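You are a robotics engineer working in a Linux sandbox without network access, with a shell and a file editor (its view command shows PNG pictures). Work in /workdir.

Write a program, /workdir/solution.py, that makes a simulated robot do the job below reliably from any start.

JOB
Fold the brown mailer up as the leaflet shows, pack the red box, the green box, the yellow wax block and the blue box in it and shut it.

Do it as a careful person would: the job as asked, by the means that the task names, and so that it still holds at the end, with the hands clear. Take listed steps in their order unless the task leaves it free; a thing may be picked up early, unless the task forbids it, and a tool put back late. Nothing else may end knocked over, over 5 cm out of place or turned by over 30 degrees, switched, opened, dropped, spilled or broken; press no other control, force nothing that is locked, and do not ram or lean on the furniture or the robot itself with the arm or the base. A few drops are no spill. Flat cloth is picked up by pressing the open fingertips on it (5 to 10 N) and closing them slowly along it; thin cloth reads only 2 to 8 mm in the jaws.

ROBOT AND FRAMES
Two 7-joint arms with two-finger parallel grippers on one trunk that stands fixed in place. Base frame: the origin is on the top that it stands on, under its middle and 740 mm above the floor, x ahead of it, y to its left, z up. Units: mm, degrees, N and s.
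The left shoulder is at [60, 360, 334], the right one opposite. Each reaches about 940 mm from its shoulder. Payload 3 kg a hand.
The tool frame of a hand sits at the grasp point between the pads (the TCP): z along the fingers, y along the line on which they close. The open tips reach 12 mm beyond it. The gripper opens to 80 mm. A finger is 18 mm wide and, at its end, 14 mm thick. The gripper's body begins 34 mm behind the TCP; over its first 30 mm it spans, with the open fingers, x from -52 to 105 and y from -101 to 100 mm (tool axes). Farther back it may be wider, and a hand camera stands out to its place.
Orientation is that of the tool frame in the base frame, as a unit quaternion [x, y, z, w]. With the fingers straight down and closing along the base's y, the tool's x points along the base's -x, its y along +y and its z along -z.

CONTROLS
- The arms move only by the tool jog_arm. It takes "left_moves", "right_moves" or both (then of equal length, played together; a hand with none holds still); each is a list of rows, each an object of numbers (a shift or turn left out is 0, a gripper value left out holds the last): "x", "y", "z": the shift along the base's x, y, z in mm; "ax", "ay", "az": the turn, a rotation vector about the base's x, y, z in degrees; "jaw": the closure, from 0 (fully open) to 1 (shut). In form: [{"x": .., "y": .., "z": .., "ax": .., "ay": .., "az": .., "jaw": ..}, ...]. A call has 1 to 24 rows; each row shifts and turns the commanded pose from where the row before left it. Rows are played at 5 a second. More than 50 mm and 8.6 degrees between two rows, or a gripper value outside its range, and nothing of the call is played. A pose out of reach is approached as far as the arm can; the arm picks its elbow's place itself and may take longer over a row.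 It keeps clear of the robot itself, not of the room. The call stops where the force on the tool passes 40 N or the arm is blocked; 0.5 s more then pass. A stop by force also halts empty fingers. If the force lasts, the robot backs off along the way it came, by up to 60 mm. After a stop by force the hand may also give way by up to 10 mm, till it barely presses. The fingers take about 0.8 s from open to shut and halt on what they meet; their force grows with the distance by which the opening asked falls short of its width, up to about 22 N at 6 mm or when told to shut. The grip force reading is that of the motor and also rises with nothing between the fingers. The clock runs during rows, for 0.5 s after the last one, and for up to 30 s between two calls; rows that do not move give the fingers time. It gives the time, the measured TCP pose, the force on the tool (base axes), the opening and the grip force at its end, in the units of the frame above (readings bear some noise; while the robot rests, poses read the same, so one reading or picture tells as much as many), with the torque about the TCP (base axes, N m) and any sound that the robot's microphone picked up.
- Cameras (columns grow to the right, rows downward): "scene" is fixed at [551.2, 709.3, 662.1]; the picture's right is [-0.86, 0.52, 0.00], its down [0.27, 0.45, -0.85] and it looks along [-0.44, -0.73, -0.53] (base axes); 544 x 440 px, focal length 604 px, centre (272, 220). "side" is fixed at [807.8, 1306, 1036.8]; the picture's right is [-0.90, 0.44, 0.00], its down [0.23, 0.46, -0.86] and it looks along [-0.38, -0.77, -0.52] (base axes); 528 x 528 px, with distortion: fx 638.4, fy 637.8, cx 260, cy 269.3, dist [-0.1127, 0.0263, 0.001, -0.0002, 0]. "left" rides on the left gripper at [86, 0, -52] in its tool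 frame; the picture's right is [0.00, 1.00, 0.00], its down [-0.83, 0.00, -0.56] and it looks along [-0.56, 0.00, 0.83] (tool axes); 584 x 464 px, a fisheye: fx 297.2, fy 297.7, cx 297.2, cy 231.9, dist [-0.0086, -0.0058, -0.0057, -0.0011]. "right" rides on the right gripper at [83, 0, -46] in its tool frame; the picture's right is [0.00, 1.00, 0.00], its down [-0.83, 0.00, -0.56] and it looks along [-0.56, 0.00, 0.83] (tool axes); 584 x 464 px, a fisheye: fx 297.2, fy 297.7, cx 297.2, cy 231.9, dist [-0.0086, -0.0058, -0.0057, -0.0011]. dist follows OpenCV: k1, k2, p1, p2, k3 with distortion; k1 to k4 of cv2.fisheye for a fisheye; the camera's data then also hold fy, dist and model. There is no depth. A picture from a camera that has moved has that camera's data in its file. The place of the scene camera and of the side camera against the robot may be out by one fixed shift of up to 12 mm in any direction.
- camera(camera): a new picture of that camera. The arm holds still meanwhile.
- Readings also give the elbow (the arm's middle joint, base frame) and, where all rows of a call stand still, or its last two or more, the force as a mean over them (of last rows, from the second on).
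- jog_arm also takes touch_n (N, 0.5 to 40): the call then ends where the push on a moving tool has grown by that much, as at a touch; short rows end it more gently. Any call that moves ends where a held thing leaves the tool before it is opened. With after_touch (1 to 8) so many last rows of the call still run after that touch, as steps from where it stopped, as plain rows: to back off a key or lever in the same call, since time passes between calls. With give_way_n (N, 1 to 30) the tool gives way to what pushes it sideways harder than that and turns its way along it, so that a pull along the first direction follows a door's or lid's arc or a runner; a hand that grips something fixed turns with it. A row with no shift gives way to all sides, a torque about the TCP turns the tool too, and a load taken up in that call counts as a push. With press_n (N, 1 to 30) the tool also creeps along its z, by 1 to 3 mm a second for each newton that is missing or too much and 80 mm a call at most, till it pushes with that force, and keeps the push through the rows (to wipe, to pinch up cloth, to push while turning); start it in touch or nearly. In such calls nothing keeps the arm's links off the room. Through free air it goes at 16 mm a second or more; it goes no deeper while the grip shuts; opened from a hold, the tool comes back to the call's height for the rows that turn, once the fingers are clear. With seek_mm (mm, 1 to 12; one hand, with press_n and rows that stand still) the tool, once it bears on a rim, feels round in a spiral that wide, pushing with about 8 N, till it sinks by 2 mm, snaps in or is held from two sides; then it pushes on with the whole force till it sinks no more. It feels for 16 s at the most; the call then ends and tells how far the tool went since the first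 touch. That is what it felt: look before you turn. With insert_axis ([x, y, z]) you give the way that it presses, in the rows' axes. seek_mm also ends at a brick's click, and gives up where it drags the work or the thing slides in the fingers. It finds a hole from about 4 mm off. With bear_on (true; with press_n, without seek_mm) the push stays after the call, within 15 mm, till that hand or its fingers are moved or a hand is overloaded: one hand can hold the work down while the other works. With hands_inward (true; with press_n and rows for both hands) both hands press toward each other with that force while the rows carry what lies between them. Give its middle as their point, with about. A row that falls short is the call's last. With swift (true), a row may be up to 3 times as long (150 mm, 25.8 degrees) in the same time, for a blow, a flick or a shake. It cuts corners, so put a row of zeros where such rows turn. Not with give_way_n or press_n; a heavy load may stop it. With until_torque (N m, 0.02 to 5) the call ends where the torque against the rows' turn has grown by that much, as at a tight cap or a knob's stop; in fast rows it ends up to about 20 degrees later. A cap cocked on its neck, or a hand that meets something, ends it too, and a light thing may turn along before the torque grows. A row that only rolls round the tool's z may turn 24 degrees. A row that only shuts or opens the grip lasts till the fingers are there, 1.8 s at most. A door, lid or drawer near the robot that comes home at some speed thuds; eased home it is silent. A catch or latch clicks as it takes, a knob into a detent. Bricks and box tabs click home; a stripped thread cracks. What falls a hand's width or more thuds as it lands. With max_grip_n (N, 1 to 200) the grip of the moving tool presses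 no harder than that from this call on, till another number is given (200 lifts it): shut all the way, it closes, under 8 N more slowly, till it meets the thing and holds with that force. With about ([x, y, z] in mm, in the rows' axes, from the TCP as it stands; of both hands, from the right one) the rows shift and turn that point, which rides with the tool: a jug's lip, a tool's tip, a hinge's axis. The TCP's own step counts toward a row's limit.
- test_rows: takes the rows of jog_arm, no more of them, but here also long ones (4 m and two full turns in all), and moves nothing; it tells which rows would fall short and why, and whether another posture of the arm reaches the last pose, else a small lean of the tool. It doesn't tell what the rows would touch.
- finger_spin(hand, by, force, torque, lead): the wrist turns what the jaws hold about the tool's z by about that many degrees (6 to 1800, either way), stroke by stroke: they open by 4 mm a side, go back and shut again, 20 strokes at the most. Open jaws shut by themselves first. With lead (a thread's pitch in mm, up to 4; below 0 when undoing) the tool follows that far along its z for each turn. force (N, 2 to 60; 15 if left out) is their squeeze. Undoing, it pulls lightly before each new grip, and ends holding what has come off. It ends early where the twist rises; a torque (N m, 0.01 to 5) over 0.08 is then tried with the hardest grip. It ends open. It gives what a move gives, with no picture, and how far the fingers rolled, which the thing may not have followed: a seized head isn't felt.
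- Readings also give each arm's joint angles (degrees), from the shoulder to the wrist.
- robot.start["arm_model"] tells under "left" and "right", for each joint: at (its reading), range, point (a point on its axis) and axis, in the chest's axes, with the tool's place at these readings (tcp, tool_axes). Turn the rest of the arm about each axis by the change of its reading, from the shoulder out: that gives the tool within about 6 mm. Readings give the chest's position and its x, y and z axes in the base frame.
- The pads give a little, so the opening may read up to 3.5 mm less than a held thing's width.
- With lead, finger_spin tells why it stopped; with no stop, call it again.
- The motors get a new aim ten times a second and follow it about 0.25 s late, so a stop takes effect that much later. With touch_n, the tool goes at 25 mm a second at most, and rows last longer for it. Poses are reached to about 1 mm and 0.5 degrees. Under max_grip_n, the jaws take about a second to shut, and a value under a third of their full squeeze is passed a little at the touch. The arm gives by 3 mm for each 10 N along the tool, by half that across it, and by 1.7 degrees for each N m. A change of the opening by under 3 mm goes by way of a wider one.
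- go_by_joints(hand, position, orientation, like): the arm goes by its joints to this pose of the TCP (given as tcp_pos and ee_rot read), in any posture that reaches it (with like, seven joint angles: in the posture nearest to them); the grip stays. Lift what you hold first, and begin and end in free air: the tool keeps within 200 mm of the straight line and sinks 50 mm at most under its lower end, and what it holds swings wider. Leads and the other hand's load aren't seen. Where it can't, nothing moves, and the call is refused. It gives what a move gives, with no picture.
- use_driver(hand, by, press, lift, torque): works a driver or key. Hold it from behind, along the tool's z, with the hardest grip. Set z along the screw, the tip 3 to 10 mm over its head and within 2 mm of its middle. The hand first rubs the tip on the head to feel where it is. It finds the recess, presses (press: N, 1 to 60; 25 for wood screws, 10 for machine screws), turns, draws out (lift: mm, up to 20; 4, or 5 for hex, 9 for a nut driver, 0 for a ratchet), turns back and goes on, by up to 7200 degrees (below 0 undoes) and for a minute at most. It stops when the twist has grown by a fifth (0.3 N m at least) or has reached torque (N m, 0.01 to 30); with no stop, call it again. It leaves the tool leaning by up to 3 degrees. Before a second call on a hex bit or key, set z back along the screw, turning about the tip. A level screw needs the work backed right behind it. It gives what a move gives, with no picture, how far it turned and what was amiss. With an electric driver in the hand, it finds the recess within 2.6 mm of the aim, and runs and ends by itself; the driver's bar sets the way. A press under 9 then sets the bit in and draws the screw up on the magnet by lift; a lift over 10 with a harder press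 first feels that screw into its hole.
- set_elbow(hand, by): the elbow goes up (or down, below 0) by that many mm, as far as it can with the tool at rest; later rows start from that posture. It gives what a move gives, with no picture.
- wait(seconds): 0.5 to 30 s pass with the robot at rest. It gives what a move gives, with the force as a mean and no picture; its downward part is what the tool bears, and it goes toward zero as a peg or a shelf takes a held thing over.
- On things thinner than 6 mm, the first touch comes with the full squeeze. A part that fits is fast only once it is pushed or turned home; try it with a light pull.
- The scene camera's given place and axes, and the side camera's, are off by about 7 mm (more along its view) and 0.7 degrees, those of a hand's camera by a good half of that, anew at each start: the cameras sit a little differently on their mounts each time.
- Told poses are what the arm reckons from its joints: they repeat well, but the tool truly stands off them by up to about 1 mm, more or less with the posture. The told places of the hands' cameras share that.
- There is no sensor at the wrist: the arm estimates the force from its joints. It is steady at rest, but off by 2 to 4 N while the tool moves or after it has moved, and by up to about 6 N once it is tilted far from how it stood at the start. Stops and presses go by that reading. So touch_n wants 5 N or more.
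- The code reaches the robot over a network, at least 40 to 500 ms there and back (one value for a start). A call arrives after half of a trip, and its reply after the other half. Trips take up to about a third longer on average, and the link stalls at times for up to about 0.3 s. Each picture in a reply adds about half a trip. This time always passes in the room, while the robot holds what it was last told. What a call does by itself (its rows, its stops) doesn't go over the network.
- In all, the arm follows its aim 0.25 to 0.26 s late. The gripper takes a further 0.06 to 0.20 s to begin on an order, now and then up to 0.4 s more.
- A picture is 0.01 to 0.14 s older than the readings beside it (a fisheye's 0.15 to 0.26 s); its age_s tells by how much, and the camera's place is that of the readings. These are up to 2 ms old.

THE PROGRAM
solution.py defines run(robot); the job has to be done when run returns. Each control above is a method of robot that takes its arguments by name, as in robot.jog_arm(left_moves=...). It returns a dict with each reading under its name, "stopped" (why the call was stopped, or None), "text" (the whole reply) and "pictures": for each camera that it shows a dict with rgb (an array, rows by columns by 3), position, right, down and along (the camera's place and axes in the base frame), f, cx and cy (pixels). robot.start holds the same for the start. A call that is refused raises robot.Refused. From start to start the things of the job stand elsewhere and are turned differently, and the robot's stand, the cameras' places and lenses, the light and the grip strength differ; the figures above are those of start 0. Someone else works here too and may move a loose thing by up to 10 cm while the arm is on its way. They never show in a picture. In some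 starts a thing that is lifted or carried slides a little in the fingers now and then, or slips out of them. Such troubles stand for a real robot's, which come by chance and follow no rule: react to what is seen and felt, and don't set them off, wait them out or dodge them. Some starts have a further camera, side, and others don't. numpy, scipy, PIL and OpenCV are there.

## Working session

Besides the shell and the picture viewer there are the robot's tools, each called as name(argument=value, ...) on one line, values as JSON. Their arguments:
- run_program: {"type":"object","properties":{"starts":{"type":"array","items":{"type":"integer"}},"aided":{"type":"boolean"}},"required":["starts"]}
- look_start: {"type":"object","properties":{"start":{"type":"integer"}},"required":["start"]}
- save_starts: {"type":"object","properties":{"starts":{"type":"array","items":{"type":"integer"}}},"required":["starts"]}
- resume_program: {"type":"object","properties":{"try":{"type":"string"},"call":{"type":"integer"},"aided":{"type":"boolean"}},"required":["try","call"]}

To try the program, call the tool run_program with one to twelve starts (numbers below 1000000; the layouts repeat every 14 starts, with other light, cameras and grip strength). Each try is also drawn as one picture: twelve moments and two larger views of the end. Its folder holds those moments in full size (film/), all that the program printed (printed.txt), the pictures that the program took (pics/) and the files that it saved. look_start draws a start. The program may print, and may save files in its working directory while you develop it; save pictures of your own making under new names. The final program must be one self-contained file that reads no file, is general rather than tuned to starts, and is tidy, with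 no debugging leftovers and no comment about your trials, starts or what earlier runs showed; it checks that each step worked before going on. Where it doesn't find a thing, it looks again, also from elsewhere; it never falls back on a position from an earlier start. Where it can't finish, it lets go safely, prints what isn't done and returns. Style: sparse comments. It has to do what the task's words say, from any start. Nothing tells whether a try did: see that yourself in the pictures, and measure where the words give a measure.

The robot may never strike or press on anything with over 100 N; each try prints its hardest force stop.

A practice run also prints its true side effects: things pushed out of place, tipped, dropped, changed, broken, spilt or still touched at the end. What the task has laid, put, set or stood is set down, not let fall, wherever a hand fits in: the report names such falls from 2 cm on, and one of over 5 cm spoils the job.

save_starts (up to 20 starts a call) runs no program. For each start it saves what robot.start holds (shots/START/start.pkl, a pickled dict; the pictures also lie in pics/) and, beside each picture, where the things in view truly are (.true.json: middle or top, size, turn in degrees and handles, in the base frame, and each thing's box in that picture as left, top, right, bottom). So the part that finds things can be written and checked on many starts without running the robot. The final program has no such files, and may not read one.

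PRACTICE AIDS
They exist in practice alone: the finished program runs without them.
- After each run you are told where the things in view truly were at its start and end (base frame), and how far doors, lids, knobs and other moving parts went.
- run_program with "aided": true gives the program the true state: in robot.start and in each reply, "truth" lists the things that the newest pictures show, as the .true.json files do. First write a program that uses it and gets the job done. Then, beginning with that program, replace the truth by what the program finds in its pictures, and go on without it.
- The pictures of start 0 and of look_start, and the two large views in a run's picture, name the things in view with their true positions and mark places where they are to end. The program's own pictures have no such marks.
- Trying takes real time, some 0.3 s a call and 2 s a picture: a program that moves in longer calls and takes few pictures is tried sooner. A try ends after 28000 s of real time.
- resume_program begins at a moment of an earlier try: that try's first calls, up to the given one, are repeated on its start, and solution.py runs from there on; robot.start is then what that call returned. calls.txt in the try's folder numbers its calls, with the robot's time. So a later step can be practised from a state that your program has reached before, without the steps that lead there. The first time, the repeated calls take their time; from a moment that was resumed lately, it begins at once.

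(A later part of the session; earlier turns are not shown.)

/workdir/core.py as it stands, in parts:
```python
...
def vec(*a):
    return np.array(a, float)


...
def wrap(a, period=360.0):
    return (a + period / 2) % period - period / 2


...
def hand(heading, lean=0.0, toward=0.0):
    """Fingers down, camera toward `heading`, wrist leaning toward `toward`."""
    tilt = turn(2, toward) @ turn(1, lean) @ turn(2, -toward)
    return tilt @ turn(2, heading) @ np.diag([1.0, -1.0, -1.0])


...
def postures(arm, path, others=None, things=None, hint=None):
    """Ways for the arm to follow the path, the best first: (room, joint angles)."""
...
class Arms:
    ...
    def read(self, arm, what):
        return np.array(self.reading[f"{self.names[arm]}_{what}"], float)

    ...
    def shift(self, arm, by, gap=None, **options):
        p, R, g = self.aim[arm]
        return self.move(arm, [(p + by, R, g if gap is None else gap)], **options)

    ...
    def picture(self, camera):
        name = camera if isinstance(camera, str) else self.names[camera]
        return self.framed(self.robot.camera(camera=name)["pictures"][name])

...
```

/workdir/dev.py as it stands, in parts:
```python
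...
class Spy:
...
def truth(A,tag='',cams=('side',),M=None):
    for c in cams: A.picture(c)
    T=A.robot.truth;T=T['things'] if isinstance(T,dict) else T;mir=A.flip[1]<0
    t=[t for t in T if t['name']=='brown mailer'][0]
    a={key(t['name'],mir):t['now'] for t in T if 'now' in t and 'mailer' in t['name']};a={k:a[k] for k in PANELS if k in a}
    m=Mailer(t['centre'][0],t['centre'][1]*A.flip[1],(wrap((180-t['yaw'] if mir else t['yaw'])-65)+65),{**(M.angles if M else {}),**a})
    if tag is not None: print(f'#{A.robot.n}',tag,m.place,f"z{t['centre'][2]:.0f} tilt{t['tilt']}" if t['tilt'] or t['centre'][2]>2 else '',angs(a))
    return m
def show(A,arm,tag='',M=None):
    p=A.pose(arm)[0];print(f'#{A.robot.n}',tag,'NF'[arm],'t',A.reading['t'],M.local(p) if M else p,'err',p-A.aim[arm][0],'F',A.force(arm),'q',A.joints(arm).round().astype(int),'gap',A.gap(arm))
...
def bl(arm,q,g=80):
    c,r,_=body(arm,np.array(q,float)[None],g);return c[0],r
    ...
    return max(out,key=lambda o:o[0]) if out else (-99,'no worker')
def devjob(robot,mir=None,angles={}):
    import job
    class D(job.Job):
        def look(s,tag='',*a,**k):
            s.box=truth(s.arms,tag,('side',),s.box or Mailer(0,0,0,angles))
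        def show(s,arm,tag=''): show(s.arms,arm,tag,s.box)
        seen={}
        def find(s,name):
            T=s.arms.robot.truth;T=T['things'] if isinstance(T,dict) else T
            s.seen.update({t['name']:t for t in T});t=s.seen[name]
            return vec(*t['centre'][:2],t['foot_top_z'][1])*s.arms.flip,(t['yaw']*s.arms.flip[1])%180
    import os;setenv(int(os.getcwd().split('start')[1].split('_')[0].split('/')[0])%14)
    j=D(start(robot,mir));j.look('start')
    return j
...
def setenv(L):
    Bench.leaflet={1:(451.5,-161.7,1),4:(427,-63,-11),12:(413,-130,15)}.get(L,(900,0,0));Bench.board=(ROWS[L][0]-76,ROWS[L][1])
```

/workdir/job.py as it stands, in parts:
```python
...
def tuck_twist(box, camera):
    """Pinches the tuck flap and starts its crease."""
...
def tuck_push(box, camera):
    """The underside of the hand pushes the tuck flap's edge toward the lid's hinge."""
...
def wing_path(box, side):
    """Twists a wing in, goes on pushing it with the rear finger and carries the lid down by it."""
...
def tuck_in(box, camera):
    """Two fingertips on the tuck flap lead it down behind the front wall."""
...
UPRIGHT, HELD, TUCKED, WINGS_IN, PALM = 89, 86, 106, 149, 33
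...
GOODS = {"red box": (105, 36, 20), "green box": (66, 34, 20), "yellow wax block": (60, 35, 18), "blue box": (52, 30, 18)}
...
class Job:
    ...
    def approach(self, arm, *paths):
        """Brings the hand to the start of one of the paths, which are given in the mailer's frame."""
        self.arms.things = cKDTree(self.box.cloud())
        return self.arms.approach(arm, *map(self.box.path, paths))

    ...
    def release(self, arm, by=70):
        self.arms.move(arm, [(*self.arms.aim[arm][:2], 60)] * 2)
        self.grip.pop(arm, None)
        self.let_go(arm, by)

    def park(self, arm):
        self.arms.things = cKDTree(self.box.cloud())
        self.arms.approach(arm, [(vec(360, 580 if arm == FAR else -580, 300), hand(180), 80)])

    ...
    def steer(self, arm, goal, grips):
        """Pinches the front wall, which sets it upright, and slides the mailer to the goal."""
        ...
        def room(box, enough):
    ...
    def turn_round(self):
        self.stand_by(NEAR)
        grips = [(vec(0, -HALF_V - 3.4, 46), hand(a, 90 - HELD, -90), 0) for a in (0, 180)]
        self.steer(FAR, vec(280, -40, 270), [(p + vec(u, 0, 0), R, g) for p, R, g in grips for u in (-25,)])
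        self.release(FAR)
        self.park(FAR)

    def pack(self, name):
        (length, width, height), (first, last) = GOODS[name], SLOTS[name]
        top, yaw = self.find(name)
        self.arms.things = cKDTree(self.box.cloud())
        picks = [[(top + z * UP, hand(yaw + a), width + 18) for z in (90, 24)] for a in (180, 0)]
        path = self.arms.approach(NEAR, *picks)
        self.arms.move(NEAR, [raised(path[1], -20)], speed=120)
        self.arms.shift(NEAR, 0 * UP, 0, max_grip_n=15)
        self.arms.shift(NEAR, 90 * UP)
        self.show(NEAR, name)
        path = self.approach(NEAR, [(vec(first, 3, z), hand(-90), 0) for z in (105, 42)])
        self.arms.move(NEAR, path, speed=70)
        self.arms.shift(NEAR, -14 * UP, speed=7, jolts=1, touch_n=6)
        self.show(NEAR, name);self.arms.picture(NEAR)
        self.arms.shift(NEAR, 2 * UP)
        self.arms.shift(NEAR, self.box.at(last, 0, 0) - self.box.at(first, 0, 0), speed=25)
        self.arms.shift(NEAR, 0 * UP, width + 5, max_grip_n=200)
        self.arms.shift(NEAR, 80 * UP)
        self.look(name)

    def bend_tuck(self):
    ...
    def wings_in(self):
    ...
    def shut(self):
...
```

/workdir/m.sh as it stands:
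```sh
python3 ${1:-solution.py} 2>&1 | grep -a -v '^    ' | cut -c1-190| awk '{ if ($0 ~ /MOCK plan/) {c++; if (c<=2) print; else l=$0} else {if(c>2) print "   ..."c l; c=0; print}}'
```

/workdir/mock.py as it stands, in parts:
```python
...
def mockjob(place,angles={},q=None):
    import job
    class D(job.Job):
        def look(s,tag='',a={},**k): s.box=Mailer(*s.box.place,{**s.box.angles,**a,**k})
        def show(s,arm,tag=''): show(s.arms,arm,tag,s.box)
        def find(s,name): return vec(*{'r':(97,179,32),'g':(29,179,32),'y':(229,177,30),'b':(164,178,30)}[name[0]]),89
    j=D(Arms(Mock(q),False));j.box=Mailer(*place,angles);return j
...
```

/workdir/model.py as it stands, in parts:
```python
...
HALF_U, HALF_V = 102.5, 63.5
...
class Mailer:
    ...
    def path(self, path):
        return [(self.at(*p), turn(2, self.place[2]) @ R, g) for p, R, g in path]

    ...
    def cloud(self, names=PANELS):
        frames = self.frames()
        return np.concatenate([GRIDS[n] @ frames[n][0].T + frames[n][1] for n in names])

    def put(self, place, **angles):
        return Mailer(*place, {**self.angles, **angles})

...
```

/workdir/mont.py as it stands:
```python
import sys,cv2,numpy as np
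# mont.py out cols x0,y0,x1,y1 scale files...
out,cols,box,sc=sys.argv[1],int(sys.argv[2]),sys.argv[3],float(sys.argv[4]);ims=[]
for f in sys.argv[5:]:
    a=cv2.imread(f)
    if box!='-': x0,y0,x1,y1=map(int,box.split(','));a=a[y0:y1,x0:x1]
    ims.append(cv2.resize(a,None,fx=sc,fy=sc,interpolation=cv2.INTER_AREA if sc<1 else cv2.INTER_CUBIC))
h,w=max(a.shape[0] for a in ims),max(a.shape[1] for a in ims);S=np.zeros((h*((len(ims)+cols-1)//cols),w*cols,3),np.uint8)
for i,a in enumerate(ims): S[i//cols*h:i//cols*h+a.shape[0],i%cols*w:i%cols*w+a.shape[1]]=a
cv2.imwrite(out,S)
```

View /workdir/runs/055_start0/film.png

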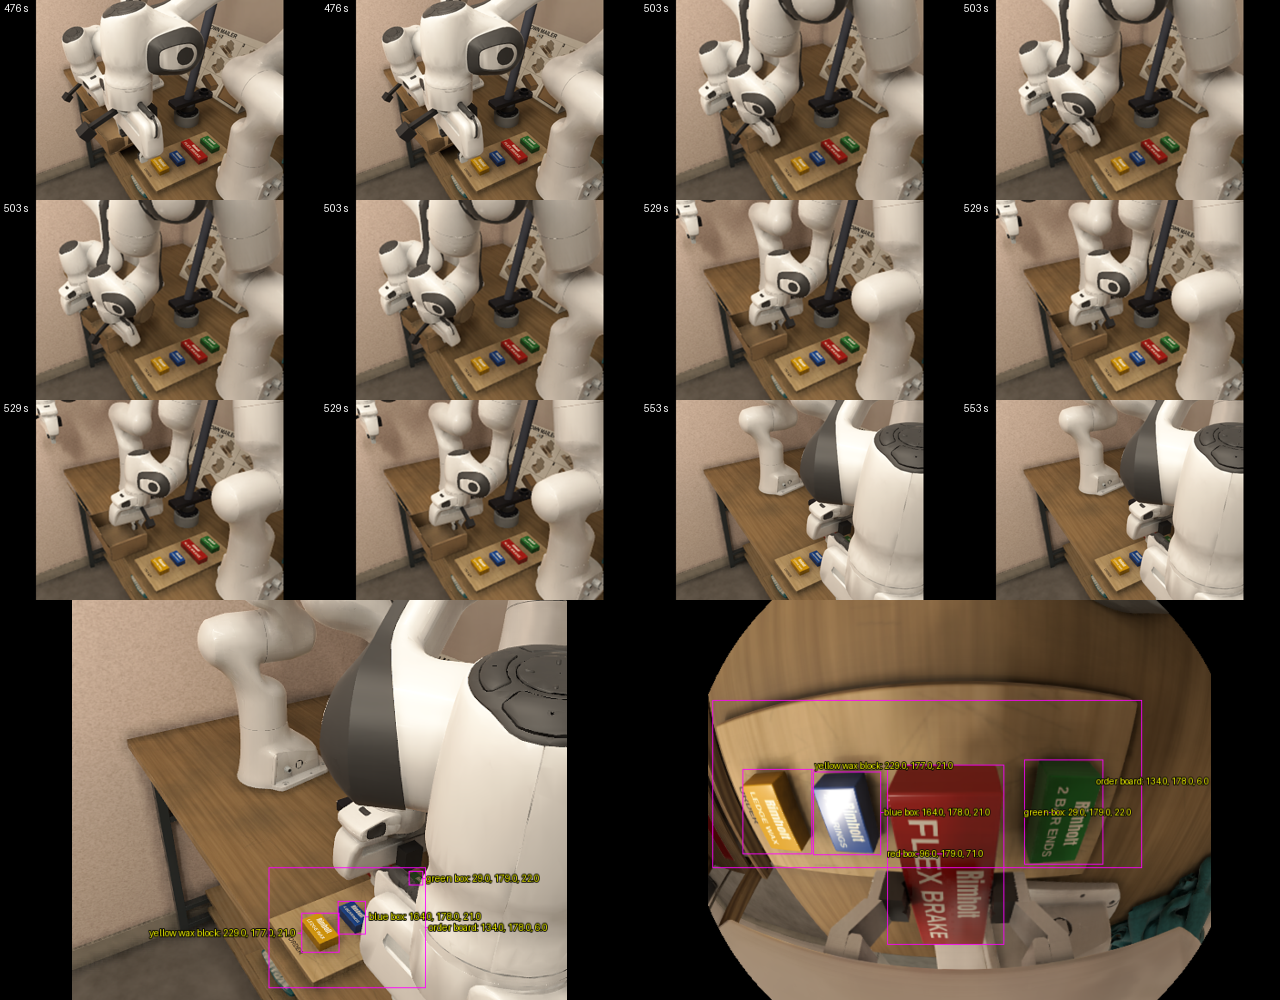

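```bash
cd /workdir && cp solution.py s_end.py && cat > solution.py <<'E'
import sys;sys.path.insert(0,'/workdir')
from dev import *
from job import *
def run(robot):
    j=devjob(robot,False,{'lid':-12});A=j.arms
    A.aim[FAR]=(*A.aim[FAR][:2],0)
    j.show(FAR);A.picture(FAR)
    for g in (20,40,60):
        A.shift(FAR,0*UP,g);j.show(FAR);A.picture(FAR);j.look('open')
    for k in range(3):
        A.shift(FAR,20*UP);j.show(FAR);A.picture(FAR);j.look('up')
E
```

```text
(no output)
```

resume_program(try="055_start0", call=280, aided=true)

```text
start 0: the program ran to its end; ended at 537 s after 20 calls; force stops 0; side effects: mailer front is still touched; picture: runs/056_start0/film.png
truly, at the start (base frame, mm): brown mailer middle [142.0, -195.0, 2.0], turned 87.0 degrees; red box middle [97.0, 179.0, 22.0], turned 89.0 degrees; brown mailer inside top [138.0, -195.0, 3.0], turned 87.0 degrees; green box middle [29.0, 179.0, 22.0], turned 89.0 degrees; yellow wax block middle [229.0, 177.0, 21.0], turned 89.0 degrees; blue box middle [164.0, 178.0, 21.0], turned 89.0 degrees
truly, at the end (base frame, mm): brown mailer middle [264.0, -35.0, 38.0], turned -86.0 degrees; red box middle [97.0, 179.0, 22.0], turned 89.0 degrees; brown mailer inside top [268.0, -35.0, 37.0], turned -86.0 degrees; green box middle [29.0, 179.0, 22.0], turned 89.0 degrees; yellow wax block middle [229.0, 177.0, 21.0], turned 89.0 degrees; blue box middle [164.0, 178.0, 21.0], turned 89.0 degrees; brown mailer front wall middle [236.0, -41.0, 105.0], turned to 86.5 degrees (shut 90.0, open 0.0); brown mailer left front ear middle [251.0, 62.0, 93.0], turned to 89.5 degrees (shut 90.0, open 0.0); brown mailer left inner wall middle [280.0, 61.0, 69.0],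 turned to 99.6 degrees (shut 90.0, open 0.0); brown mailer left outer wall middle [278.0, 68.0, 68.0], turned to 89.6 degrees (shut 90.0, open 0.0); brown mailer left wall top middle [300.0, 65.0, 92.0], turned to 79.7 degrees (shut 90.0, open 0.0); brown mailer right front ear middle [264.0, -138.0, 81.0], turned to 89.5 degrees (shut 90.0, open 0.0); brown mailer left back ear middle [307.0, 68.0, 43.0], turned to 89.5 degrees (shut 90.0, open 0.0); brown mailer right inner wall middle [292.0, -131.0, 57.0], turned to 99.1 degrees (shut 90.0, open 0.0); brown mailer back wall middle [334.0, -29.0, 17.0], turned to 85.2 degrees (shut 90.0, open 0.0); brown mailer right outer wall middle [292.0, -138.0, 56.0], turned to 89.6 degrees (shut 90.0, open 0.0)
truly, parts that move: brown mailer left wall top turns from 90 (shut) to 0 (open) degrees: 79.5 at the start, 79.5 to 79.7 on the way, 79.7 at the end; brown mailer left inner wall turns from 90 (shut) to 0 (open) degrees: 99.7 at the start, 99.6 to 99.7 on the way, 99.6 at the end; brown mailer left outer wall turns from 90 (shut) to 0 (open) degrees: 89.6 at the start, 89.6 to 90.4 on the way, 89.6 at the end; brown mailer left front ear turns from 90 (shut) to 0 (open) degrees: 89.5 at the start, 89.5 to 90 on the way, 89.5 at the end; brown mailer left back ear turns from 90 (shut) to 0 (open) degrees: 89.5 at the start, 89.5 to 90 on the way, 89.5 at the end; brown mailer left lid wing turns from 90 (shut) to 0 (open) degrees: -1.3 at the start, -1.4 to -1.3 on the way, -1.4 at the end; brown mailer lid turns from 90 (shut) to 0 (open) degrees: -11.6 at the start, -14.2 to -11.6 on the way, -14.2 at the end; brown mailer front wall turns from 90 (shut) to 0 (open) degrees: 86.5 at the start, 86.5 to 86.5 on the way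, 86.5 at the end
#1 start [279. -39. -90.]  front=86 back=85 fe+=90 rim+=80 inner+=99 fe-=90 be-=90 outer-=90 rim-=80 inner-=100
#1  F t 529.1 [-23.8 -67.2  47.7] err [0. 0. 0.] F [-2.4 -1.6  8.2] q [ 94  17 -21 154  14   9 -29] gap 2.8
#3  F t 530.8 [-24.3 -67.4  47.7] err [-0.2  0.5  0. ] F [-0.5  0.1  1.7] q [ 94  17 -21 154  14   9 -30] gap 19.7
#5 open [287. -39. -90.] z2 tilt1 front=86 back=85 fe+=90 outer+=90 rim+=80 inner+=99 fe-=90 outer-=90 rim-=80 inner-=100
#6  F t 532.2 [-24.2 -75.3  47.6] err [-0.1  0.4 -0.1] F [-0.4 -0.1  1.5] q [ 94  17 -21 154  14   9 -30] gap 39.8
#8 open [287. -39. -90.] z5 tilt12 front=86 back=85 fe+=90 outer+=90 rim+=80 inner+=99 fe-=90 outer-=90 rim-=80 inner-=100
#9  F t 533.6 [-24.2 -75.3  47.7] err [-0.1  0.4  0. ] F [-0.6 -0.2  1.3] q [ 94  17 -21 154  14   9 -30] gap 59.8
#11 open [288. -39. -90.] z6 tilt14 front=86 back=85 fe+=90 outer+=90 rim+=80 inner+=99 fe-=90 outer-=90 rim-=80 inner-=100
#12  F t 534.7 [-23.9 -75.9  66.1] err [ 0.3  0.1 -1.6] F [ 0.1 -0.9 -0.4] q [ 98  13 -26 155  10  12 -27] gap 59.8
#14 up [284. -38. -89.] z12 tilt26 front=86 back=85 fe+=90 outer+=90 rim+=80 inner+=99 fe-=90 outer-=90 rim-=80 inner-=100
#15  F t 535.6 [-24.5 -71.3  85.8] err [ 0.5  0.5 -1.9] F [0.1 1.1 0.9] q [102   9 -31 156   4  15 -22] gap 59.8
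#17 up [274. -36. -87.] z22 tilt34 front=86 back=85 fe+=90 outer+=90 rim+=80 inner+=99 fe-=90 outer-=90 rim-=80 inner-=100
#18  F t 536.7 [-23.9 -60.7 105.6] err [ 0.3 -0.1 -2.1] F [-0.4  0.1 -0.8] q [104   5 -34 156  -3  18 -17] gap 59.8
#20 up [264. -35. -86.] z38 tilt42 front=86 back=85 fe+=90 outer+=90 rim+=80 inner+=99 fe-=90 outer-=90 rim-=80 inner-=100
```

```bash
cd /workdir && ls runs/056_start0/pics/*png && python3 mont.py v/a.png 3 - 0.9 $(ls runs/056_start0/pics/*left.png | head -6)
```

```text
runs/056_start0/pics/328_side.png
runs/056_start0/pics/329_side.png
runs/056_start0/pics/330_left.png
runs/056_start0/pics/332_left.png
runs/056_start0/pics/333_side.png
runs/056_start0/pics/335_left.png
runs/056_start0/pics/336_side.png
runs/056_start0/pics/338_left.png
runs/056_start0/pics/339_side.png
runs/056_start0/pics/341_left.png
runs/056_start0/pics/342_side.png
runs/056_start0/pics/344_left.png
runs/056_start0/pics/345_side.png
runs/056_start0/pics/347_left.png
runs/056_start0/pics/348_side.png
```

View /workdir/v/a.png

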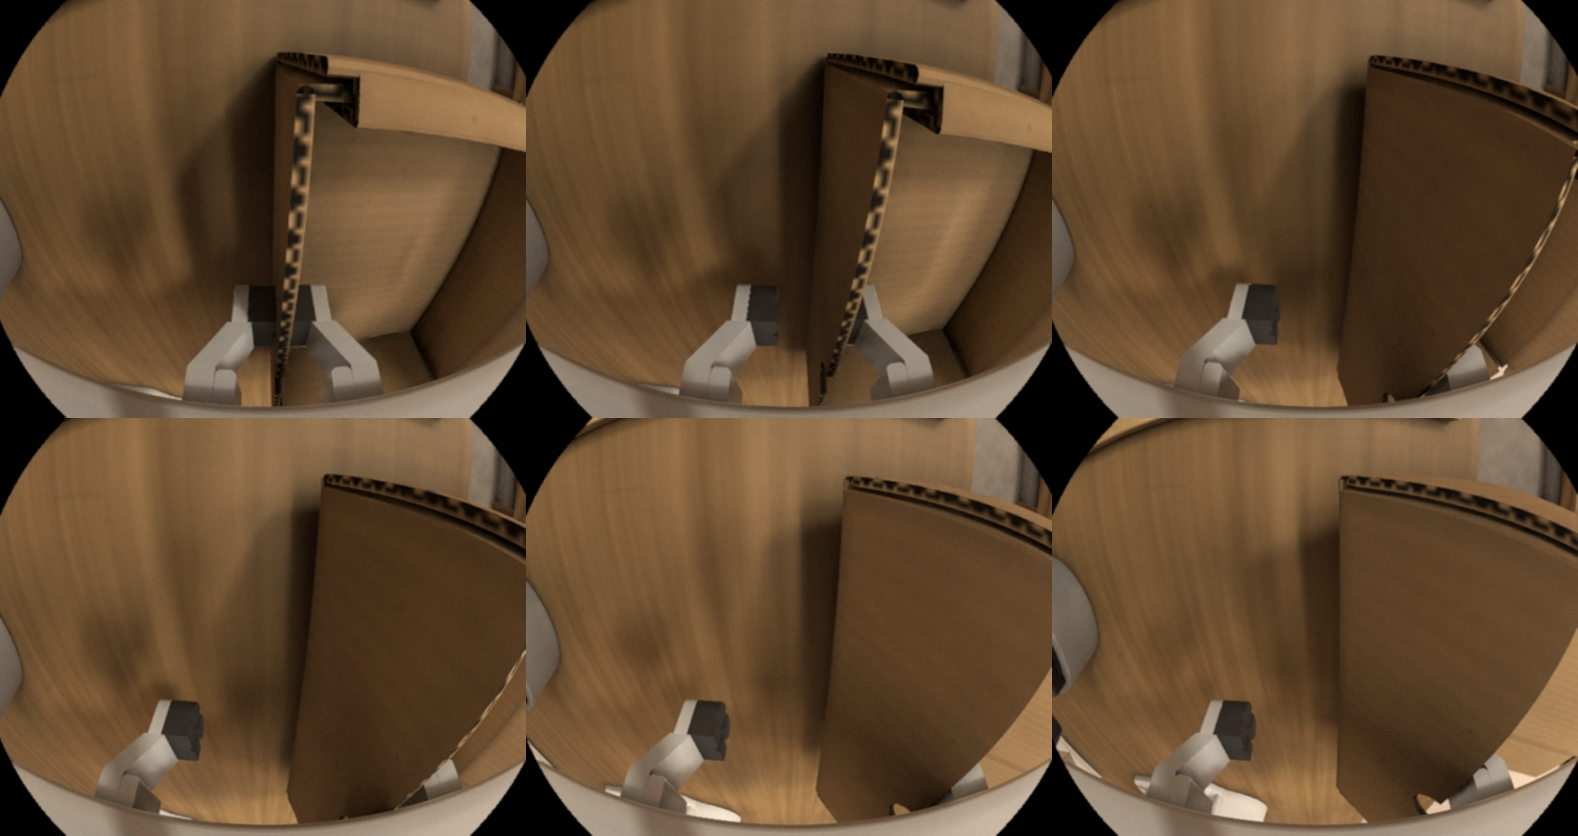

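```bash
cd /workdir && cat > t.py <<'E'
import sys
from mock import *
import core,job
from job import *
core.postures=core.postures.__globals__['_p'] if 0 else __import__('mock')._p
setenv(0)
a={'front':87,'back':85,'lid':-12}
for s in (1,-1): a.update({('front ear',s):88,('back ear',s):88,('outer',s):90,('rim',s):90,('inner',s):90})
P=core.postures
def b1(arm,M,paths,others=None):
    T=cKDTree(M.cloud());o=[]
    for p in paths:
        w=P(arm,M.path(p),others,T)
        if w: o.append((round(w[0][0]),w[0][1]))
    return max(o,key=lambda x:x[0]) if o else (-99,None)
for pl in [(280,-40,270),(230,-40,270),(230,-80,270),(230,-120,270),(200,-100,270),(230,-100,250),(230,-100,235),(240,-60,255),(250,-60,90),(250,-120,90),(260,-100,110)]:
    M=Mailer(*pl,a);o={'room':round(M.room())}
    for arm in (0,1):
        o['twist%d'%arm]=b1(arm,M,[tuck_twist(M,c) for c in (0,180)])[0]
        M2=M.put(pl,tuck=27);o['push%d'%arm]=b1(arm,M2,[tuck_push(M2,c) for c in (0,180)])[0]
    M3=M.put(pl,tuck=60)
    r,t=b1(0,M3,[wing_path(M3,1 if pl[2]>180 else -1)]);o['wN']=r
    if t is not None: o['wF']=min(b1(1,M3,[wing_path(M3,-1 if pl[2]>180 else 1)],bl(0,q,40))[0] for q in (t[len(t)//3],t[-1]))
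    o['pack']=b1(0,M,[[(vec(u,3,z),hand(-90),30) for u,z in ((-43,105),(-43,30),(47,30),(47,105))]])[0]
    M4=M.put(pl,tuck=60,lid=60)
    r,t=b1(1,M4,[tuck_in(M4,c) for c in (90,-90)]);o['tin']=r
    if t is not None: o['stop']=b1(0,M4,[[(vec(0, v, z), hand(camera, lean, 90), 70) for v, z in ((125, 140), (92, 55), (81, 55))] for lean in (22, 32) for camera in (90, -90)],bl(1,t[-1],70))[0]
    print(pl,o)
E
export OMP_NUM_THREADS=1; time python3 t.py
```

```text
(280, -40, 270) {'room': -23, 'twist0': 30, 'push0': 30, 'twist1': 30, 'push1': 30, 'wN': 30, 'wF': 30, 'pack': 30, 'tin': 30, 'stop': 30}
(230, -40, 270) {'room': 27, 'twist0': 30, 'push0': 30, 'twist1': 30, 'push1': 30, 'wN': -99, 'pack': 29, 'tin': 30, 'stop': 30}
(230, -80, 270) {'room': 27, 'twist0': 30, 'push0': 30, 'twist1': 30, 'push1': 30, 'wN': -99, 'pack': -99, 'tin': 21, 'stop': 30}
(230, -120, 270) {'room': 27, 'twist0': 5, 'push0': 6, 'twist1': 30, 'push1': 30, 'wN': -99, 'pack': -99, 'tin': 30, 'stop': 30}
(200, -100, 270) {'room': 57, 'twist0': 10, 'push0': 6, 'twist1': 30, 'push1': 30, 'wN': -99, 'pack': -99, 'tin': -5, 'stop': 30}
(230, -100, 250) {'room': 29, 'twist0': 30, 'push0': 29, 'twist1': 30, 'push1': 30, 'wN': -99, 'pack': -99, 'tin': 30, 'stop': 30}
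(230, -100, 235) {'room': 32, 'twist0': 30, 'push0': 30, 'twist1': 30, 'push1': 30, 'wN': -99, 'pack': -50, 'tin': 30, 'stop': 30}
(240, -60, 255) {'room': 18, 'twist0': 30, 'push0': 30, 'twist1': 30, 'push1': 30, 'wN': -99, 'pack': 13, 'tin': 30, 'stop': 30}
(250, -60, 90) {'room': 57, 'twist0': 30, 'push0': 30, 'twist1': 18, 'push1': 30, 'wN': -99, 'pack': -17, 'tin': 30, 'stop': 0}
(250, -120, 90) {'room': 58, 'twist0': -99, 'push0': 13, 'twist1': 3, 'push1': 30, 'wN': -99, 'pack': -99, 'tin': 30, 'stop': -99}
(260, -100, 110) {'room': 51, 'twist0': -99, 'push0': 13, 'twist1': 17, 'push1': 30, 'wN': -99, 'pack': -26, 'tin': 30, 'stop': -99}
real	0m6.778s
user	0m6.244s
sys	0m0.326s
```

```bash
cd /workdir && python3 - <<'E'
import re
s=open('t.py').read()
s=re.sub(r'for pl in \[.*\]:','for pl in [(x,y,a) for x in (235,250,265) for y in (-20,-40) for a in (270,280,290)]:',s)
s=s.replace("    for arm in (0,1):\n","    for arm in ():\n")
open('t.py','w').write(s)
E
export OMP_NUM_THREADS=1; time python3 t.py
```

```text
(235, -20, 270) {'room': 18, 'wN': 13, 'wF': 30, 'pack': 30, 'tin': 30, 'stop': 30}
(235, -20, 280) {'room': 8, 'wN': 30, 'wF': 21, 'pack': 30, 'tin': 30, 'stop': 30}
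(235, -20, 290) {'room': 2, 'wN': 30, 'wF': -99, 'pack': 30, 'tin': 30, 'stop': 30}
(235, -40, 270) {'room': 22, 'wN': 1, 'wF': 30, 'pack': 28, 'tin': 30, 'stop': 30}
(235, -40, 280) {'room': 22, 'wN': 28, 'wF': 30, 'pack': 30, 'tin': 30, 'stop': 30}
(235, -40, 290) {'room': 22, 'wN': 30, 'wF': 8, 'pack': 30, 'tin': 25, 'stop': 30}
(250, -20, 270) {'room': 7, 'wN': 24, 'wF': 30, 'pack': 30, 'tin': 30, 'stop': 30}
(250, -20, 280) {'room': 7, 'wN': 30, 'wF': 30, 'pack': 30, 'tin': 30, 'stop': 30}
(250, -20, 290) {'room': 2, 'wN': 30, 'wF': 4, 'pack': 30, 'tin': 30, 'stop': 30}
(250, -40, 270) {'room': 7, 'wN': 12, 'wF': 30, 'pack': 30, 'tin': 30, 'stop': 30}
(250, -40, 280) {'room': 7, 'wN': 30, 'wF': 30, 'pack': 30, 'tin': 30, 'stop': 30}
(250, -40, 290) {'room': 9, 'wN': 30, 'wF': 19, 'pack': 30, 'tin': 30, 'stop': 30}
(265, -20, 270) {'room': -8, 'wN': 30, 'wF': 30, 'pack': 30, 'tin': 30, 'stop': 30}
(265, -20, 280) {'room': -8, 'wN': 30, 'wF': 30, 'pack': 30, 'tin': 30, 'stop': 30}
(265, -20, 290) {'room': -6, 'wN': 30, 'wF': 16, 'pack': 30, 'tin': 30, 'stop': 30}
(265, -40, 270) {'room': -8, 'wN': 24, 'wF': 30, 'pack': 30, 'tin': 30, 'stop': 30}
(265, -40, 280) {'room': -8, 'wN': 30, 'wF': 30, 'pack': 30, 'tin': 30, 'stop': 30}
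(265, -40, 290) {'room': -6, 'wN': 30, 'wF': 30, 'pack': 30, 'tin': 30, 'stop': 30}
real	0m11.067s
user	0m9.943s
sys	0m1.012s
```

```bash
cd /workdir && python3 - <<'E'
s=open('job.py').read()
s=s.replace('''        self.steer(FAR, vec(280, -40, 270), [(p + vec(u, 0, 0), R, g) for p, R, g in grips for u in (-25,)])
        self.release(FAR)
        self.park(FAR)
''','''        self.steer(FAR, vec(235, -42, 280), [(p + vec(u, 0, 0), R, g) for p, R, g in grips for u in (-25,)])
        self.release(FAR)
        self.arms.approach(FAR, [(vec(70, 735, 190), hand(270), 80)])
''')
open('job.py','w').write(s)
s=open('dev.py').read()
s=s.replace("(wrap((180-t['yaw'] if mir else t['yaw'])-65)+65)","(wrap((180-t['yaw'] if mir else t['yaw'])-ref)+ref)").replace("    m=Mailer(t['centre']","    ref=M.place[2] if M else 90\n    m=Mailer(t['centre']")
s=s.replace("def devjob(robot,mir=None,angles={}):","def devjob(robot,mir=None,angles={},yaw=65):").replace("Mailer(0,0,0,angles)","Mailer(0,0,yaw,angles)")
open('dev.py','w').write(s)
E
cat > solution.py <<'E'
import sys;sys.path.insert(0,'/workdir')
from dev import *
from job import *
def work(j):
    A=j.arms
    A.aim[FAR]=(*A.aim[FAR][:2],0);j.grip[FAR]=(vec(-25, -HALF_V - 3.4, 46), hand(180, 90 - HELD, -90), 0)
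    print(A.aim[FAR][1],j.box.path([j.grip[FAR]])[0][1])
    j.turn_round()
    for n in GOODS: j.pack(n)
    j.bend_tuck();j.wings_in();j.shut()
MOCK=False
def run(robot):
    try: work(devjob(robot,False,{'lid':-12,('outer',1):90,('back ear',1):90},270))
    except Failed as e: print('FAILED',e)
if __name__=='__main__':
    from mock import *
    setenv(0);MOCK=True
    a={'front':87,'back':85,'lid':-12}
    for s in (1,-1): a.update({('front ear',s):88,('back ear',s):88,('outer',s):90,('rim',s):90,('inner',s):90})
    j=mockjob((279,-39,270),a,[[-20,-30,0,150,0,55,-187],[94,17,-21,154,14,9,-29]]);t=time.time()
    try: work(j)
    except Failed as e: print('FAILED',e)
    print(j.arms.reading['t'],j.arms.robot.n,time.time()-t)
E
export OMP_NUM_THREADS=1; ./m.sh | tail -70
```

```text
  MOCK tight 3 F -2 20 [164.8 -29.   46. ] [104.  18. -23. 154.  16.  11. -14.]
  MOCK tight 4 F -2 20 [164.7 -28.8  46. ] [104.  18. -23. 154.  16.  11. -14.]
  MOCK plan F [ 70. 735. 190.] room 14 [-89 -15   0 160   0  36   1] [-89 -15   0 160   0  36   1] 2 {'leaf': (14, 0)}
  MOCK route 2 0.0 [34.3 14. ]
  MOCK plan N [ 97. 179.  56.] room 16 [ 80  18   6 129  -4  33   0] [ 81  27   5 128  -5  25   1] 4 {'trunk': (16, 0), 'leaf': (16, 3)}
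  MOCK route 2 0.0 [91.9 15.8]
  MOCK tight 12 N -4 45 [ 97. 179.  36.] [ 81.  30.   4. 128.  -6.  23.   1.]
  MOCK tight 13 N -4 46 [ 97. 179.  36.] [ 81.  30.   4. 128.  -6.  23.   1.]
#14 red box N t 27.4 [-241.6  -97.5  126. ] err [-0. -0.  0.] F [0. 0. 0.] q [ 80  18   6 129  -4  33   0] gap 2.0
  MOCK plan N [230.   1.  42.] room 30 [ 64   4   1 156   0  20  55] [ 64  16   0 154  -1   9  55] 4 {}
#17 red box N t 34.2 [-42.8   2.8  35. ] err [0. 0. 0.] F [0. 0. 0.] q [ 64  18   0 154  -1   8  55] gap 2.0
  MOCK plan N [ 29. 179.  56.] room 7 [ 36  33  57 127 -43  42  33] [ 43  40  47 125 -52  37  39] 4 {'trunk': (7, 3), 'leaf': (16, 3)}
  MOCK plan N [ 29. 179.  56.] room -27 [  82   18   11  129   -6   33 -171] [  84   27    9  128   -9   25 -169] 4 {'trunk': (-27, 0), 'other': (4, 0), 'leaf': (16, 3)}
  MOCK route 2 0.0 [41.8  8.4]
  MOCK tight 25 N -4 48 [ 29. 179.  36.] [ 45.  43.  44. 124. -54.  36.  40.]
  MOCK tight 26 N -4 50 [ 29. 179.  36.] [ 45.  43.  44. 124. -54.  36.  40.]
#27 green box N t 51.0 [-253.4 -164.5  126. ] err [ 0. -0.  0.] F [0. 0. 0.] q [ 36  33  57 127 -42  42  33] gap 2.0
  MOCK plan N [238. -40.  42.] room 30 [ 62  -1  -1 162   0  18  51] [ 62  14  -1 160   2   6  50] 4 {}
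  MOCK route 2 0.0 [ 8.6 38.1]
#31 green box N t 60.8 [-0.8  2.8 35. ] err [0. 0. 0.] F [0. 0. 0.] q [ 62  15  -1 160   2   5  50] gap 2.0
  MOCK plan N [229. 177.  54.] room 14 [ 70  21   2 125  -2  34 -15] [ 70  30   2 123  -2  27 -15] 4 {'leaf': (14, 3)}
  MOCK plan N [229. 177.  54.] room 14 [  73   21    0  125    0   34 -197] [  73   30    0  123    0   27 -197] 4 {'leaf': (14, 3)}
  MOCK route 2 0.0 [41.9 38.8]
  MOCK tight 39 N -6 50 [229. 177.  34.] [ 71.  33.   2. 123.  -2.  25. -15.]
  MOCK tight 40 N -6 51 [229. 177.  34.] [ 71.  33.   2. 123.  -2.  25. -15.]
#41 yellow wax block N t 78.4 [-216.7   32.1  124. ] err [-0. -0.  0.] F [0. 0. 0.] q [ 70  21   2 125  -2  35 -15] gap 2.0
  MOCK plan N [240. -55.  42.] room 30 [ 61  -2  -1 164   0  18  49] [ 60  13  -1 162   1   5  48] 4 {}
  MOCK route 2 0.0 [40.4 38.1]
#45 yellow wax block N t 88.2 [14.2  2.8 34.9] err [0. 0. 0.] F [0. 0. 0.] q [ 60  14   0 162   1   4  48] gap 2.0
  MOCK plan N [164. 178.  54.] room 14 [ 78  19   1 128   0  33 -10] [ 78  28   1 127  -1  25  -9] 4 {'leaf': (14, 3)}
  MOCK plan N [164. 178.  54.] room 14 [  75   19    4  128   -3   33 -188] [  75   28    3  127   -4   25 -187] 4 {'trunk': (18, 3), 'leaf': (14, 3)}
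  MOCK route 2 0.0 [41.9 60.9]
  MOCK tight 53 N -6 46 [164. 178.  34.] [ 78.  31.   1. 126.  -1.  23.  -9.]
  MOCK tight 54 N -6 48 [164. 178.  34.] [ 78.  31.   1. 126.  -1.  23.  -9.]
#55 blue box N t 104.8 [-229.   -31.7  124. ] err [-0. -0.  0.] F [0. 0. 0.] q [ 78  19   1 128   0  33 -10] gap 2.0
  MOCK plan N [246. -88.  42.] room 30 [ 57  -5  -1 169   0  17  46] [ 56  11   0 166   1   3  45] 4 {'slack': (5, 0)}
  MOCK route 3 0.1 [61.1 38.1]
#60 blue box N t 117.6 [47.2  2.7 34.9] err [0. 0. 0.] F [0. 0. 0.] q [ 56  13   0 166   1   1  45] gap 2.0
  MOCK plan N [313. -28. 276.] room 30 [ 63  -4 -19 129   9  69 -60] [ 59 -23  -4 154 -17  41 -33] 19 {}
  MOCK route 2 0.0 [41.8 36.3]
#69  N t 137.6 [  0.   67.3 217.3] err [-0. -0. -0.] F [0. 0. 0.] q [ 42 -18  15 161 -78  26  28] gap 2.0
  MOCK plan N [233. -42. 141.] room 30 [ 56 -17  -1 149   9  57 -51] [ 44 -10  18 167 -22  17 -18] 8 {}
  MOCK route 2 0.0 [36.9 15. ]
#75  N t 159.6 [  0.   -1.9 140.7] err [ 0. -0.  0.] F [0. 0. 0.] q [ 44 -10  18 167 -22  17 -18] gap 2.0
  MOCK plan N [ 214. -149.   91.] room 27 [ -46  -28   64  151   53   73 -116] [ -29  -26   79  169   77   58 -116] 25 {'slack': (5, 23)}
  MOCK route 2 0.0 [10. 41.]
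  MOCK plan F [178.  51.  91.] room 30 [  2 -27  30 165  58  53 -89] [ 22  -1  46 164  95  26 -99] 25 {'slack': (5, 11)}
  MOCK route 2 0.0 [14. 35.]
#83  N t 179.4 [138.2  95.4 154.2] err [-0.8 -0.1  0.9] F [0. 0. 0.] q [ -49  -22   74  154   58   62 -116] gap 2.0
#83  F t 179.4 [-139.2   95.2  153.3] err [-1.2  0.8  0.1] F [0. 0. 0.] q [  5 -15  35 164  68  40 -94] gap 2.0
#84  N t 181.8 [115.1  57.1 165.9] err [-0.8 -0.2  0.9] F [0. 0. 0.] q [-21 -53  72 167  80  57 -53] gap 2.0
#84  F t 181.8 [-116.1   56.9  165. ] err [-1.2  0.8  0. ] F [0. 0. 0.] q [  5 -30  62 168  64  27  -9] gap 2.0
#85  N t 184.0 [101.8  43.9 172.7] err [-0.8 -0.2  0.9] F [0. 0. 0.] q [ -32  -31   65  158   59   71 -108] gap 45.0
#85  F t 184.0 [-102.7   43.7  171.8] err [-1.2  0.8  0. ] F [0. 0. 0.] q [ 12 -19  37 163  66  45 -81] gap 45.0
#86  N t 185.6 [102.3  -1.2 152.1] err [-0.3 -0.6  1.2] F [0. 0. 0.] q [ -24  -35   64  165   66   71 -110] gap 45.0
#86  F t 185.6 [-103.7   -1.5  151. ] err [-0.9  1.8  0. ] F [0. 0. 0.] q [ 18 -19  42 167  76  41 -83] gap 45.0
#87  N t 186.4 [102.7 -19.3 136. ] err [-0.2 -1.   1.4] F [0. 0. 0.] q [ -22  -35   66  168   69   69 -111] gap 45.0
#87  F t 186.4 [-104.2  -19.6  134.8] err [-1.   2.3  0.2] F [0. 0. 0.] q [ 20 -16  44 167  82  37 -85] gap 45.0
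#88  N t 188.0 [102.6 -40.7  93.5] err [-0.9 -1.   2.5] F [0. 0. 0.] q [ -27  -26   77  170   77   59 -116] gap 45.0
#88  F t 188.0 [-105.5  -40.9   91.4] err [-1.9  3.5  0.5] F [0. 0. 0.] q [ 20  -2  48 165  95  26 -98] gap 45.0
  MOCK tight 90 N 42 1 [ 213.3 -173.5  104.8] [ -24.  -31.   70.  173.   74.   63. -117.]
  MOCK plan N [ 370. -480.  270.] room 30 [   2  -38  -24  161  -18   55 -187] [   2  -38  -24  161  -18   55 -187] 2 {}
  MOCK plan F [170. -53.  75.] room 28 [ 79  -5   0 150 -24  37 -71] [ 78  13  -3 148 -38  22 -59] 8 {}
   ...5  MOCK plan N [315. -28.  55.] room 30 [  43   16   -1  126   18   66 -159] [  45   23    1  133   23   53 -162] 6 {}
#97  F t 206.8 [ -0.1 -70.8 117.5] err [-0.   0.1  0. ] F [0. 0. 0.] q [ 78   5  -1 150 -31  28 -65] gap 70.0
#98  F t 208.2 [ -0.1 -60.8 104.5] err [-0.1  0.1  0. ] F [0. 0. 0.] q [ 78   8  -2 150 -33  25 -64] gap 70.0
#99  F t 209.6 [ -0.2 -63.7  89.9] err [-0.1  0.1  0. ] F [0. 0. 0.] q [ 78  10  -3 149 -35  24 -62] gap 70.0
#100  F t 211.0 [ -0.2 -66.   75.2] err [-0.1  0.2  0. ] F [0. 0. 0.] q [ 79  13  -3 148 -38  22 -59] gap 70.0
#106  F t 225.8 [ -0.6 -35.1  81.3] err [0. 0. 0.] F [0. 0. 0.] q [ 76  12  -5 149 -37  21 -64] gap 70.0
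230.4 108 2.026465654373169
```

```bash
cd /workdir && sed -i 's/raised(path\[1\], -20)/raised(path[1], -23)/' job.py
```

```text
(no output)
```

resume_program(try="055_start0", call=280, aided=true)

```text
start 0: the program ran to its end; ended at 713 s after 112 calls; force stops 0; side effects: none; picture: runs/057_start0/film.png
truly, at the start (base frame, mm): brown mailer middle [142.0, -195.0, 2.0], turned 87.0 degrees; red box middle [97.0, 179.0, 22.0], turned 89.0 degrees; brown mailer inside top [138.0, -195.0, 3.0], turned 87.0 degrees; green box middle [29.0, 179.0, 22.0], turned 89.0 degrees; yellow wax block middle [229.0, 177.0, 21.0], turned 89.0 degrees; blue box middle [164.0, 178.0, 21.0], turned 89.0 degrees
truly, at the end (base frame, mm): brown mailer middle [228.0, -35.0, 2.0], turned -82.0 degrees; red box middle [228.0, 29.0, 13.0], turned 8.0 degrees; brown mailer inside top [232.0, -34.0, 3.0], turned -82.0 degrees; yellow wax block middle [231.0, -45.0, 12.0], turned 8.0 degrees; brown mailer tuck flap middle [212.0, -37.0, 181.0], turned to 60.4 degrees (shut 90.0, open 0.0); brown mailer lid middle [265.0, -30.0, 122.0], turned to 22.7 degrees (shut 90.0, open 0.0); brown mailer right lid wing middle [256.0, -128.0, 113.0], turned to 79.1 degrees (shut 90.0, open 0.0); brown mailer left lid wing middle [231.0, 63.0, 113.0], turned to 79.8 degrees (shut 90.0, open 0.0); brown mailer right wall top middle [241.0, -134.0, 65.0], turned to 80.0 degrees (shut 90.0, open 0.0); brown mailer left wall top middle [214.0, 65.0, 65.0], turned to 80.2 degrees (shut 90.0, open 0.0); brown mailer front wall middle [162.0, -43.0, 33.0], turned to 86.4 degrees (shut 90.0, open 0.0); brown mailer back wall middle [290.0, -26.0, 33.0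], turned to 91.2 degrees (shut 90.0, open 0.0); brown mailer right inner wall middle [240.0, -130.0, 35.0], turned to 99.3 degrees (shut 90.0, open 0.0); brown mailer left inner wall middle [215.0, 61.0, 35.0], turned to 99.1 degrees (shut 90.0, open 0.0); brown mailer right front ear middle [204.0, -139.0, 33.0], turned to 89.5 degrees (shut 90.0, open 0.0); brown mailer left front ear middle [178.0, 60.0, 33.0], turned to 89.5 degrees (shut 90.0, open 0.0)
truly, parts that move: brown mailer front wall turns from 90 (shut) to 0 (open) degrees: 86.5 at the start, 86.4 to 86.5 on the way, 86.4 at the end; brown mailer left front ear turns from 90 (shut) to 0 (open) degrees: 89.5 at the start, 89.5 to 89.5 on the way, 89.5 at the end; brown mailer left inner wall turns from 90 (shut) to 0 (open) degrees: 99.6 at the start, 99.1 to 99.6 on the way, 99.1 at the end; brown mailer left wall top turns from 90 (shut) to 0 (open) degrees: 79.6 at the start, 79.6 to 80.2 on the way, 80.2 at the end; brown mailer left outer wall turns from 90 (shut) to 0 (open) degrees: 89.6 at the start, 89.6 to 89.6 on the way, 89.6 at the end; brown mailer right front ear turns from 90 (shut) to 0 (open) degrees: 89.5 at the start, 89.5 to 89.6 on the way, 89.5 at the end; brown mailer left back ear turns from 90 (shut) to 0 (open) degrees: 89.5 at the start, 89.5 to 89.6 on the way, 89.6 at the end; brown mailer back wall turns from 90 (shut) to 0 (open) degrees: 85.2 at the start, 85.2 to 91.2 on the way, 91.2 at the end
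m-=80 inner-=100
#85  N t 669.8 [  1.1  -5.2 140.1] err [-0.3 -0.3  0.9] F [0.2 0.1 4. ] q [ 42 -10  21 166 -26  17 -11] gap 0.0
#87 rest [233. -37. 278.]  front=86 back=85 lid=-14 tuck=61 be+=90 rim+=80 inner+=99 rim-=80
#95 wings 4 [232. -37. 278.]  lid=-14 tuck=61 be+=90 outer+=90 rim+=80 inner+=99 be-=90 rim-=80
#95  N t 689.5 [138.4  98.8 152. ] err [-0.2 -0.1 -0.6] F [ 0.1 -0.4  0.3] q [ -36  -13   62  156   52   56 -110] gap 2.8
#95  F t 689.5 [-138.2   98.5  152.2] err [-0.5  0.1 -0.4] F [0.3 0.1 2.3] q [ 11 -12  27 163  63  41 -94] gap 2.8
#97 wings 7 [232. -36. 277.]  lid=-14 tuck=60 be+=90 outer+=90 rim+=80 inner+=99 be-=90 rim-=80 inner-=100 wing-=60
#97  N t 692.5 [115.7  62.7 164.3] err [-0.1 -0.6 -0.9] F [-0.1  0.   0.1] q [-17 -45  69 168  76  50 -49] gap 2.8
#97  F t 692.5 [-115.4   58.7  164.8] err [-0.2  0.4 -0.4] F [ 1.8 -0.5  2. ] q [ 10 -25  54 168  58  24  -9] gap 2.8
#99 wings 10 [229. -36. 277.]  lid=-14 tuck=60 be+=90 rim+=80 inner+=99 be-=90 outer-=90 rim-=80 inner-=100 wing-=98
#99  N t 696.0 [103.7  51.9 171.3] err [-0.1 -1.3 -0.6] F [ 1.8 -1.7 -1.7] q [ -23  -25   57  159   56   65 -103] gap 44.9
#99  F t 696.0 [-102.7   47.8  170.4] err [-1.1  1.6 -1.5] F [-1.1  5.2  0.9] q [ 18 -17  30 163  63  44 -82] gap 44.5
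#101 wings 13 [229. -36. 277.]  lid=17 tuck=61 outer+=90 rim+=80 inner+=99 be-=90 outer-=90 rim-=80 inner-=100 wing-=100
#101  N t 698.3 [104.8   6.2 151.8] err [ 0.8 -1.5  0.2] F [ 2.3 -1.4  2.8] q [ -16  -30   57  166   64   64 -105] gap 44.7
#101  F t 698.3 [-102.     2.1  150.9] err [-0.1  1.8 -0.7] F [1.7 2.4 4.1] q [ 24 -18  34 167  73  40 -84] gap 44.5
#103 wings 14 [229. -36. 277.]  tuck=61 fe+=90 outer+=90 rim+=80 inner+=99 fe-=90 outer-=90 rim-=80 inner-=99 wing-=100
#103  N t 699.8 [104.3 -12.  135.6] err [ 1.1 -0.7  0.3] F [2.5 0.2 2.2] q [ -15  -30   60  169   68   62 -107] gap 44.8
#103  F t 699.8 [-101.   -16.5  135.6] err [-0.   1.1  0.3] F [0.3 1.4 4.4] q [ 26 -15  36 168  79  36 -86] gap 44.4
#105 wings 16 [229. -36. 277.]  fe+=90 be+=90 outer+=90 rim+=80 inner+=99 fe-=90 outer-=90 rim-=80 inner-=99 wing-=97
#105  N t 702.1 [104.5 -33.7  90.9] err [ 0.6 -0.5 -0.1] F [ 0.5 -2.2  5.2] q [ -19  -18   69  171   75   49 -112] gap 44.7
#105  F t 702.1 [-100.2  -37.5   91.5] err [0.2 0.7 0.5] F [0.6 1.5 7.6] q [  28   -2   39  165   93   26 -100] gap 44.2
#107 rest [228. -35. 278.]  lid=23 tuck=60 outer+=90 rim+=80 inner+=99 fe-=90 outer-=90 rim-=80 inner-=99 wing-=80
FAILED the right arm finds no free way
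```

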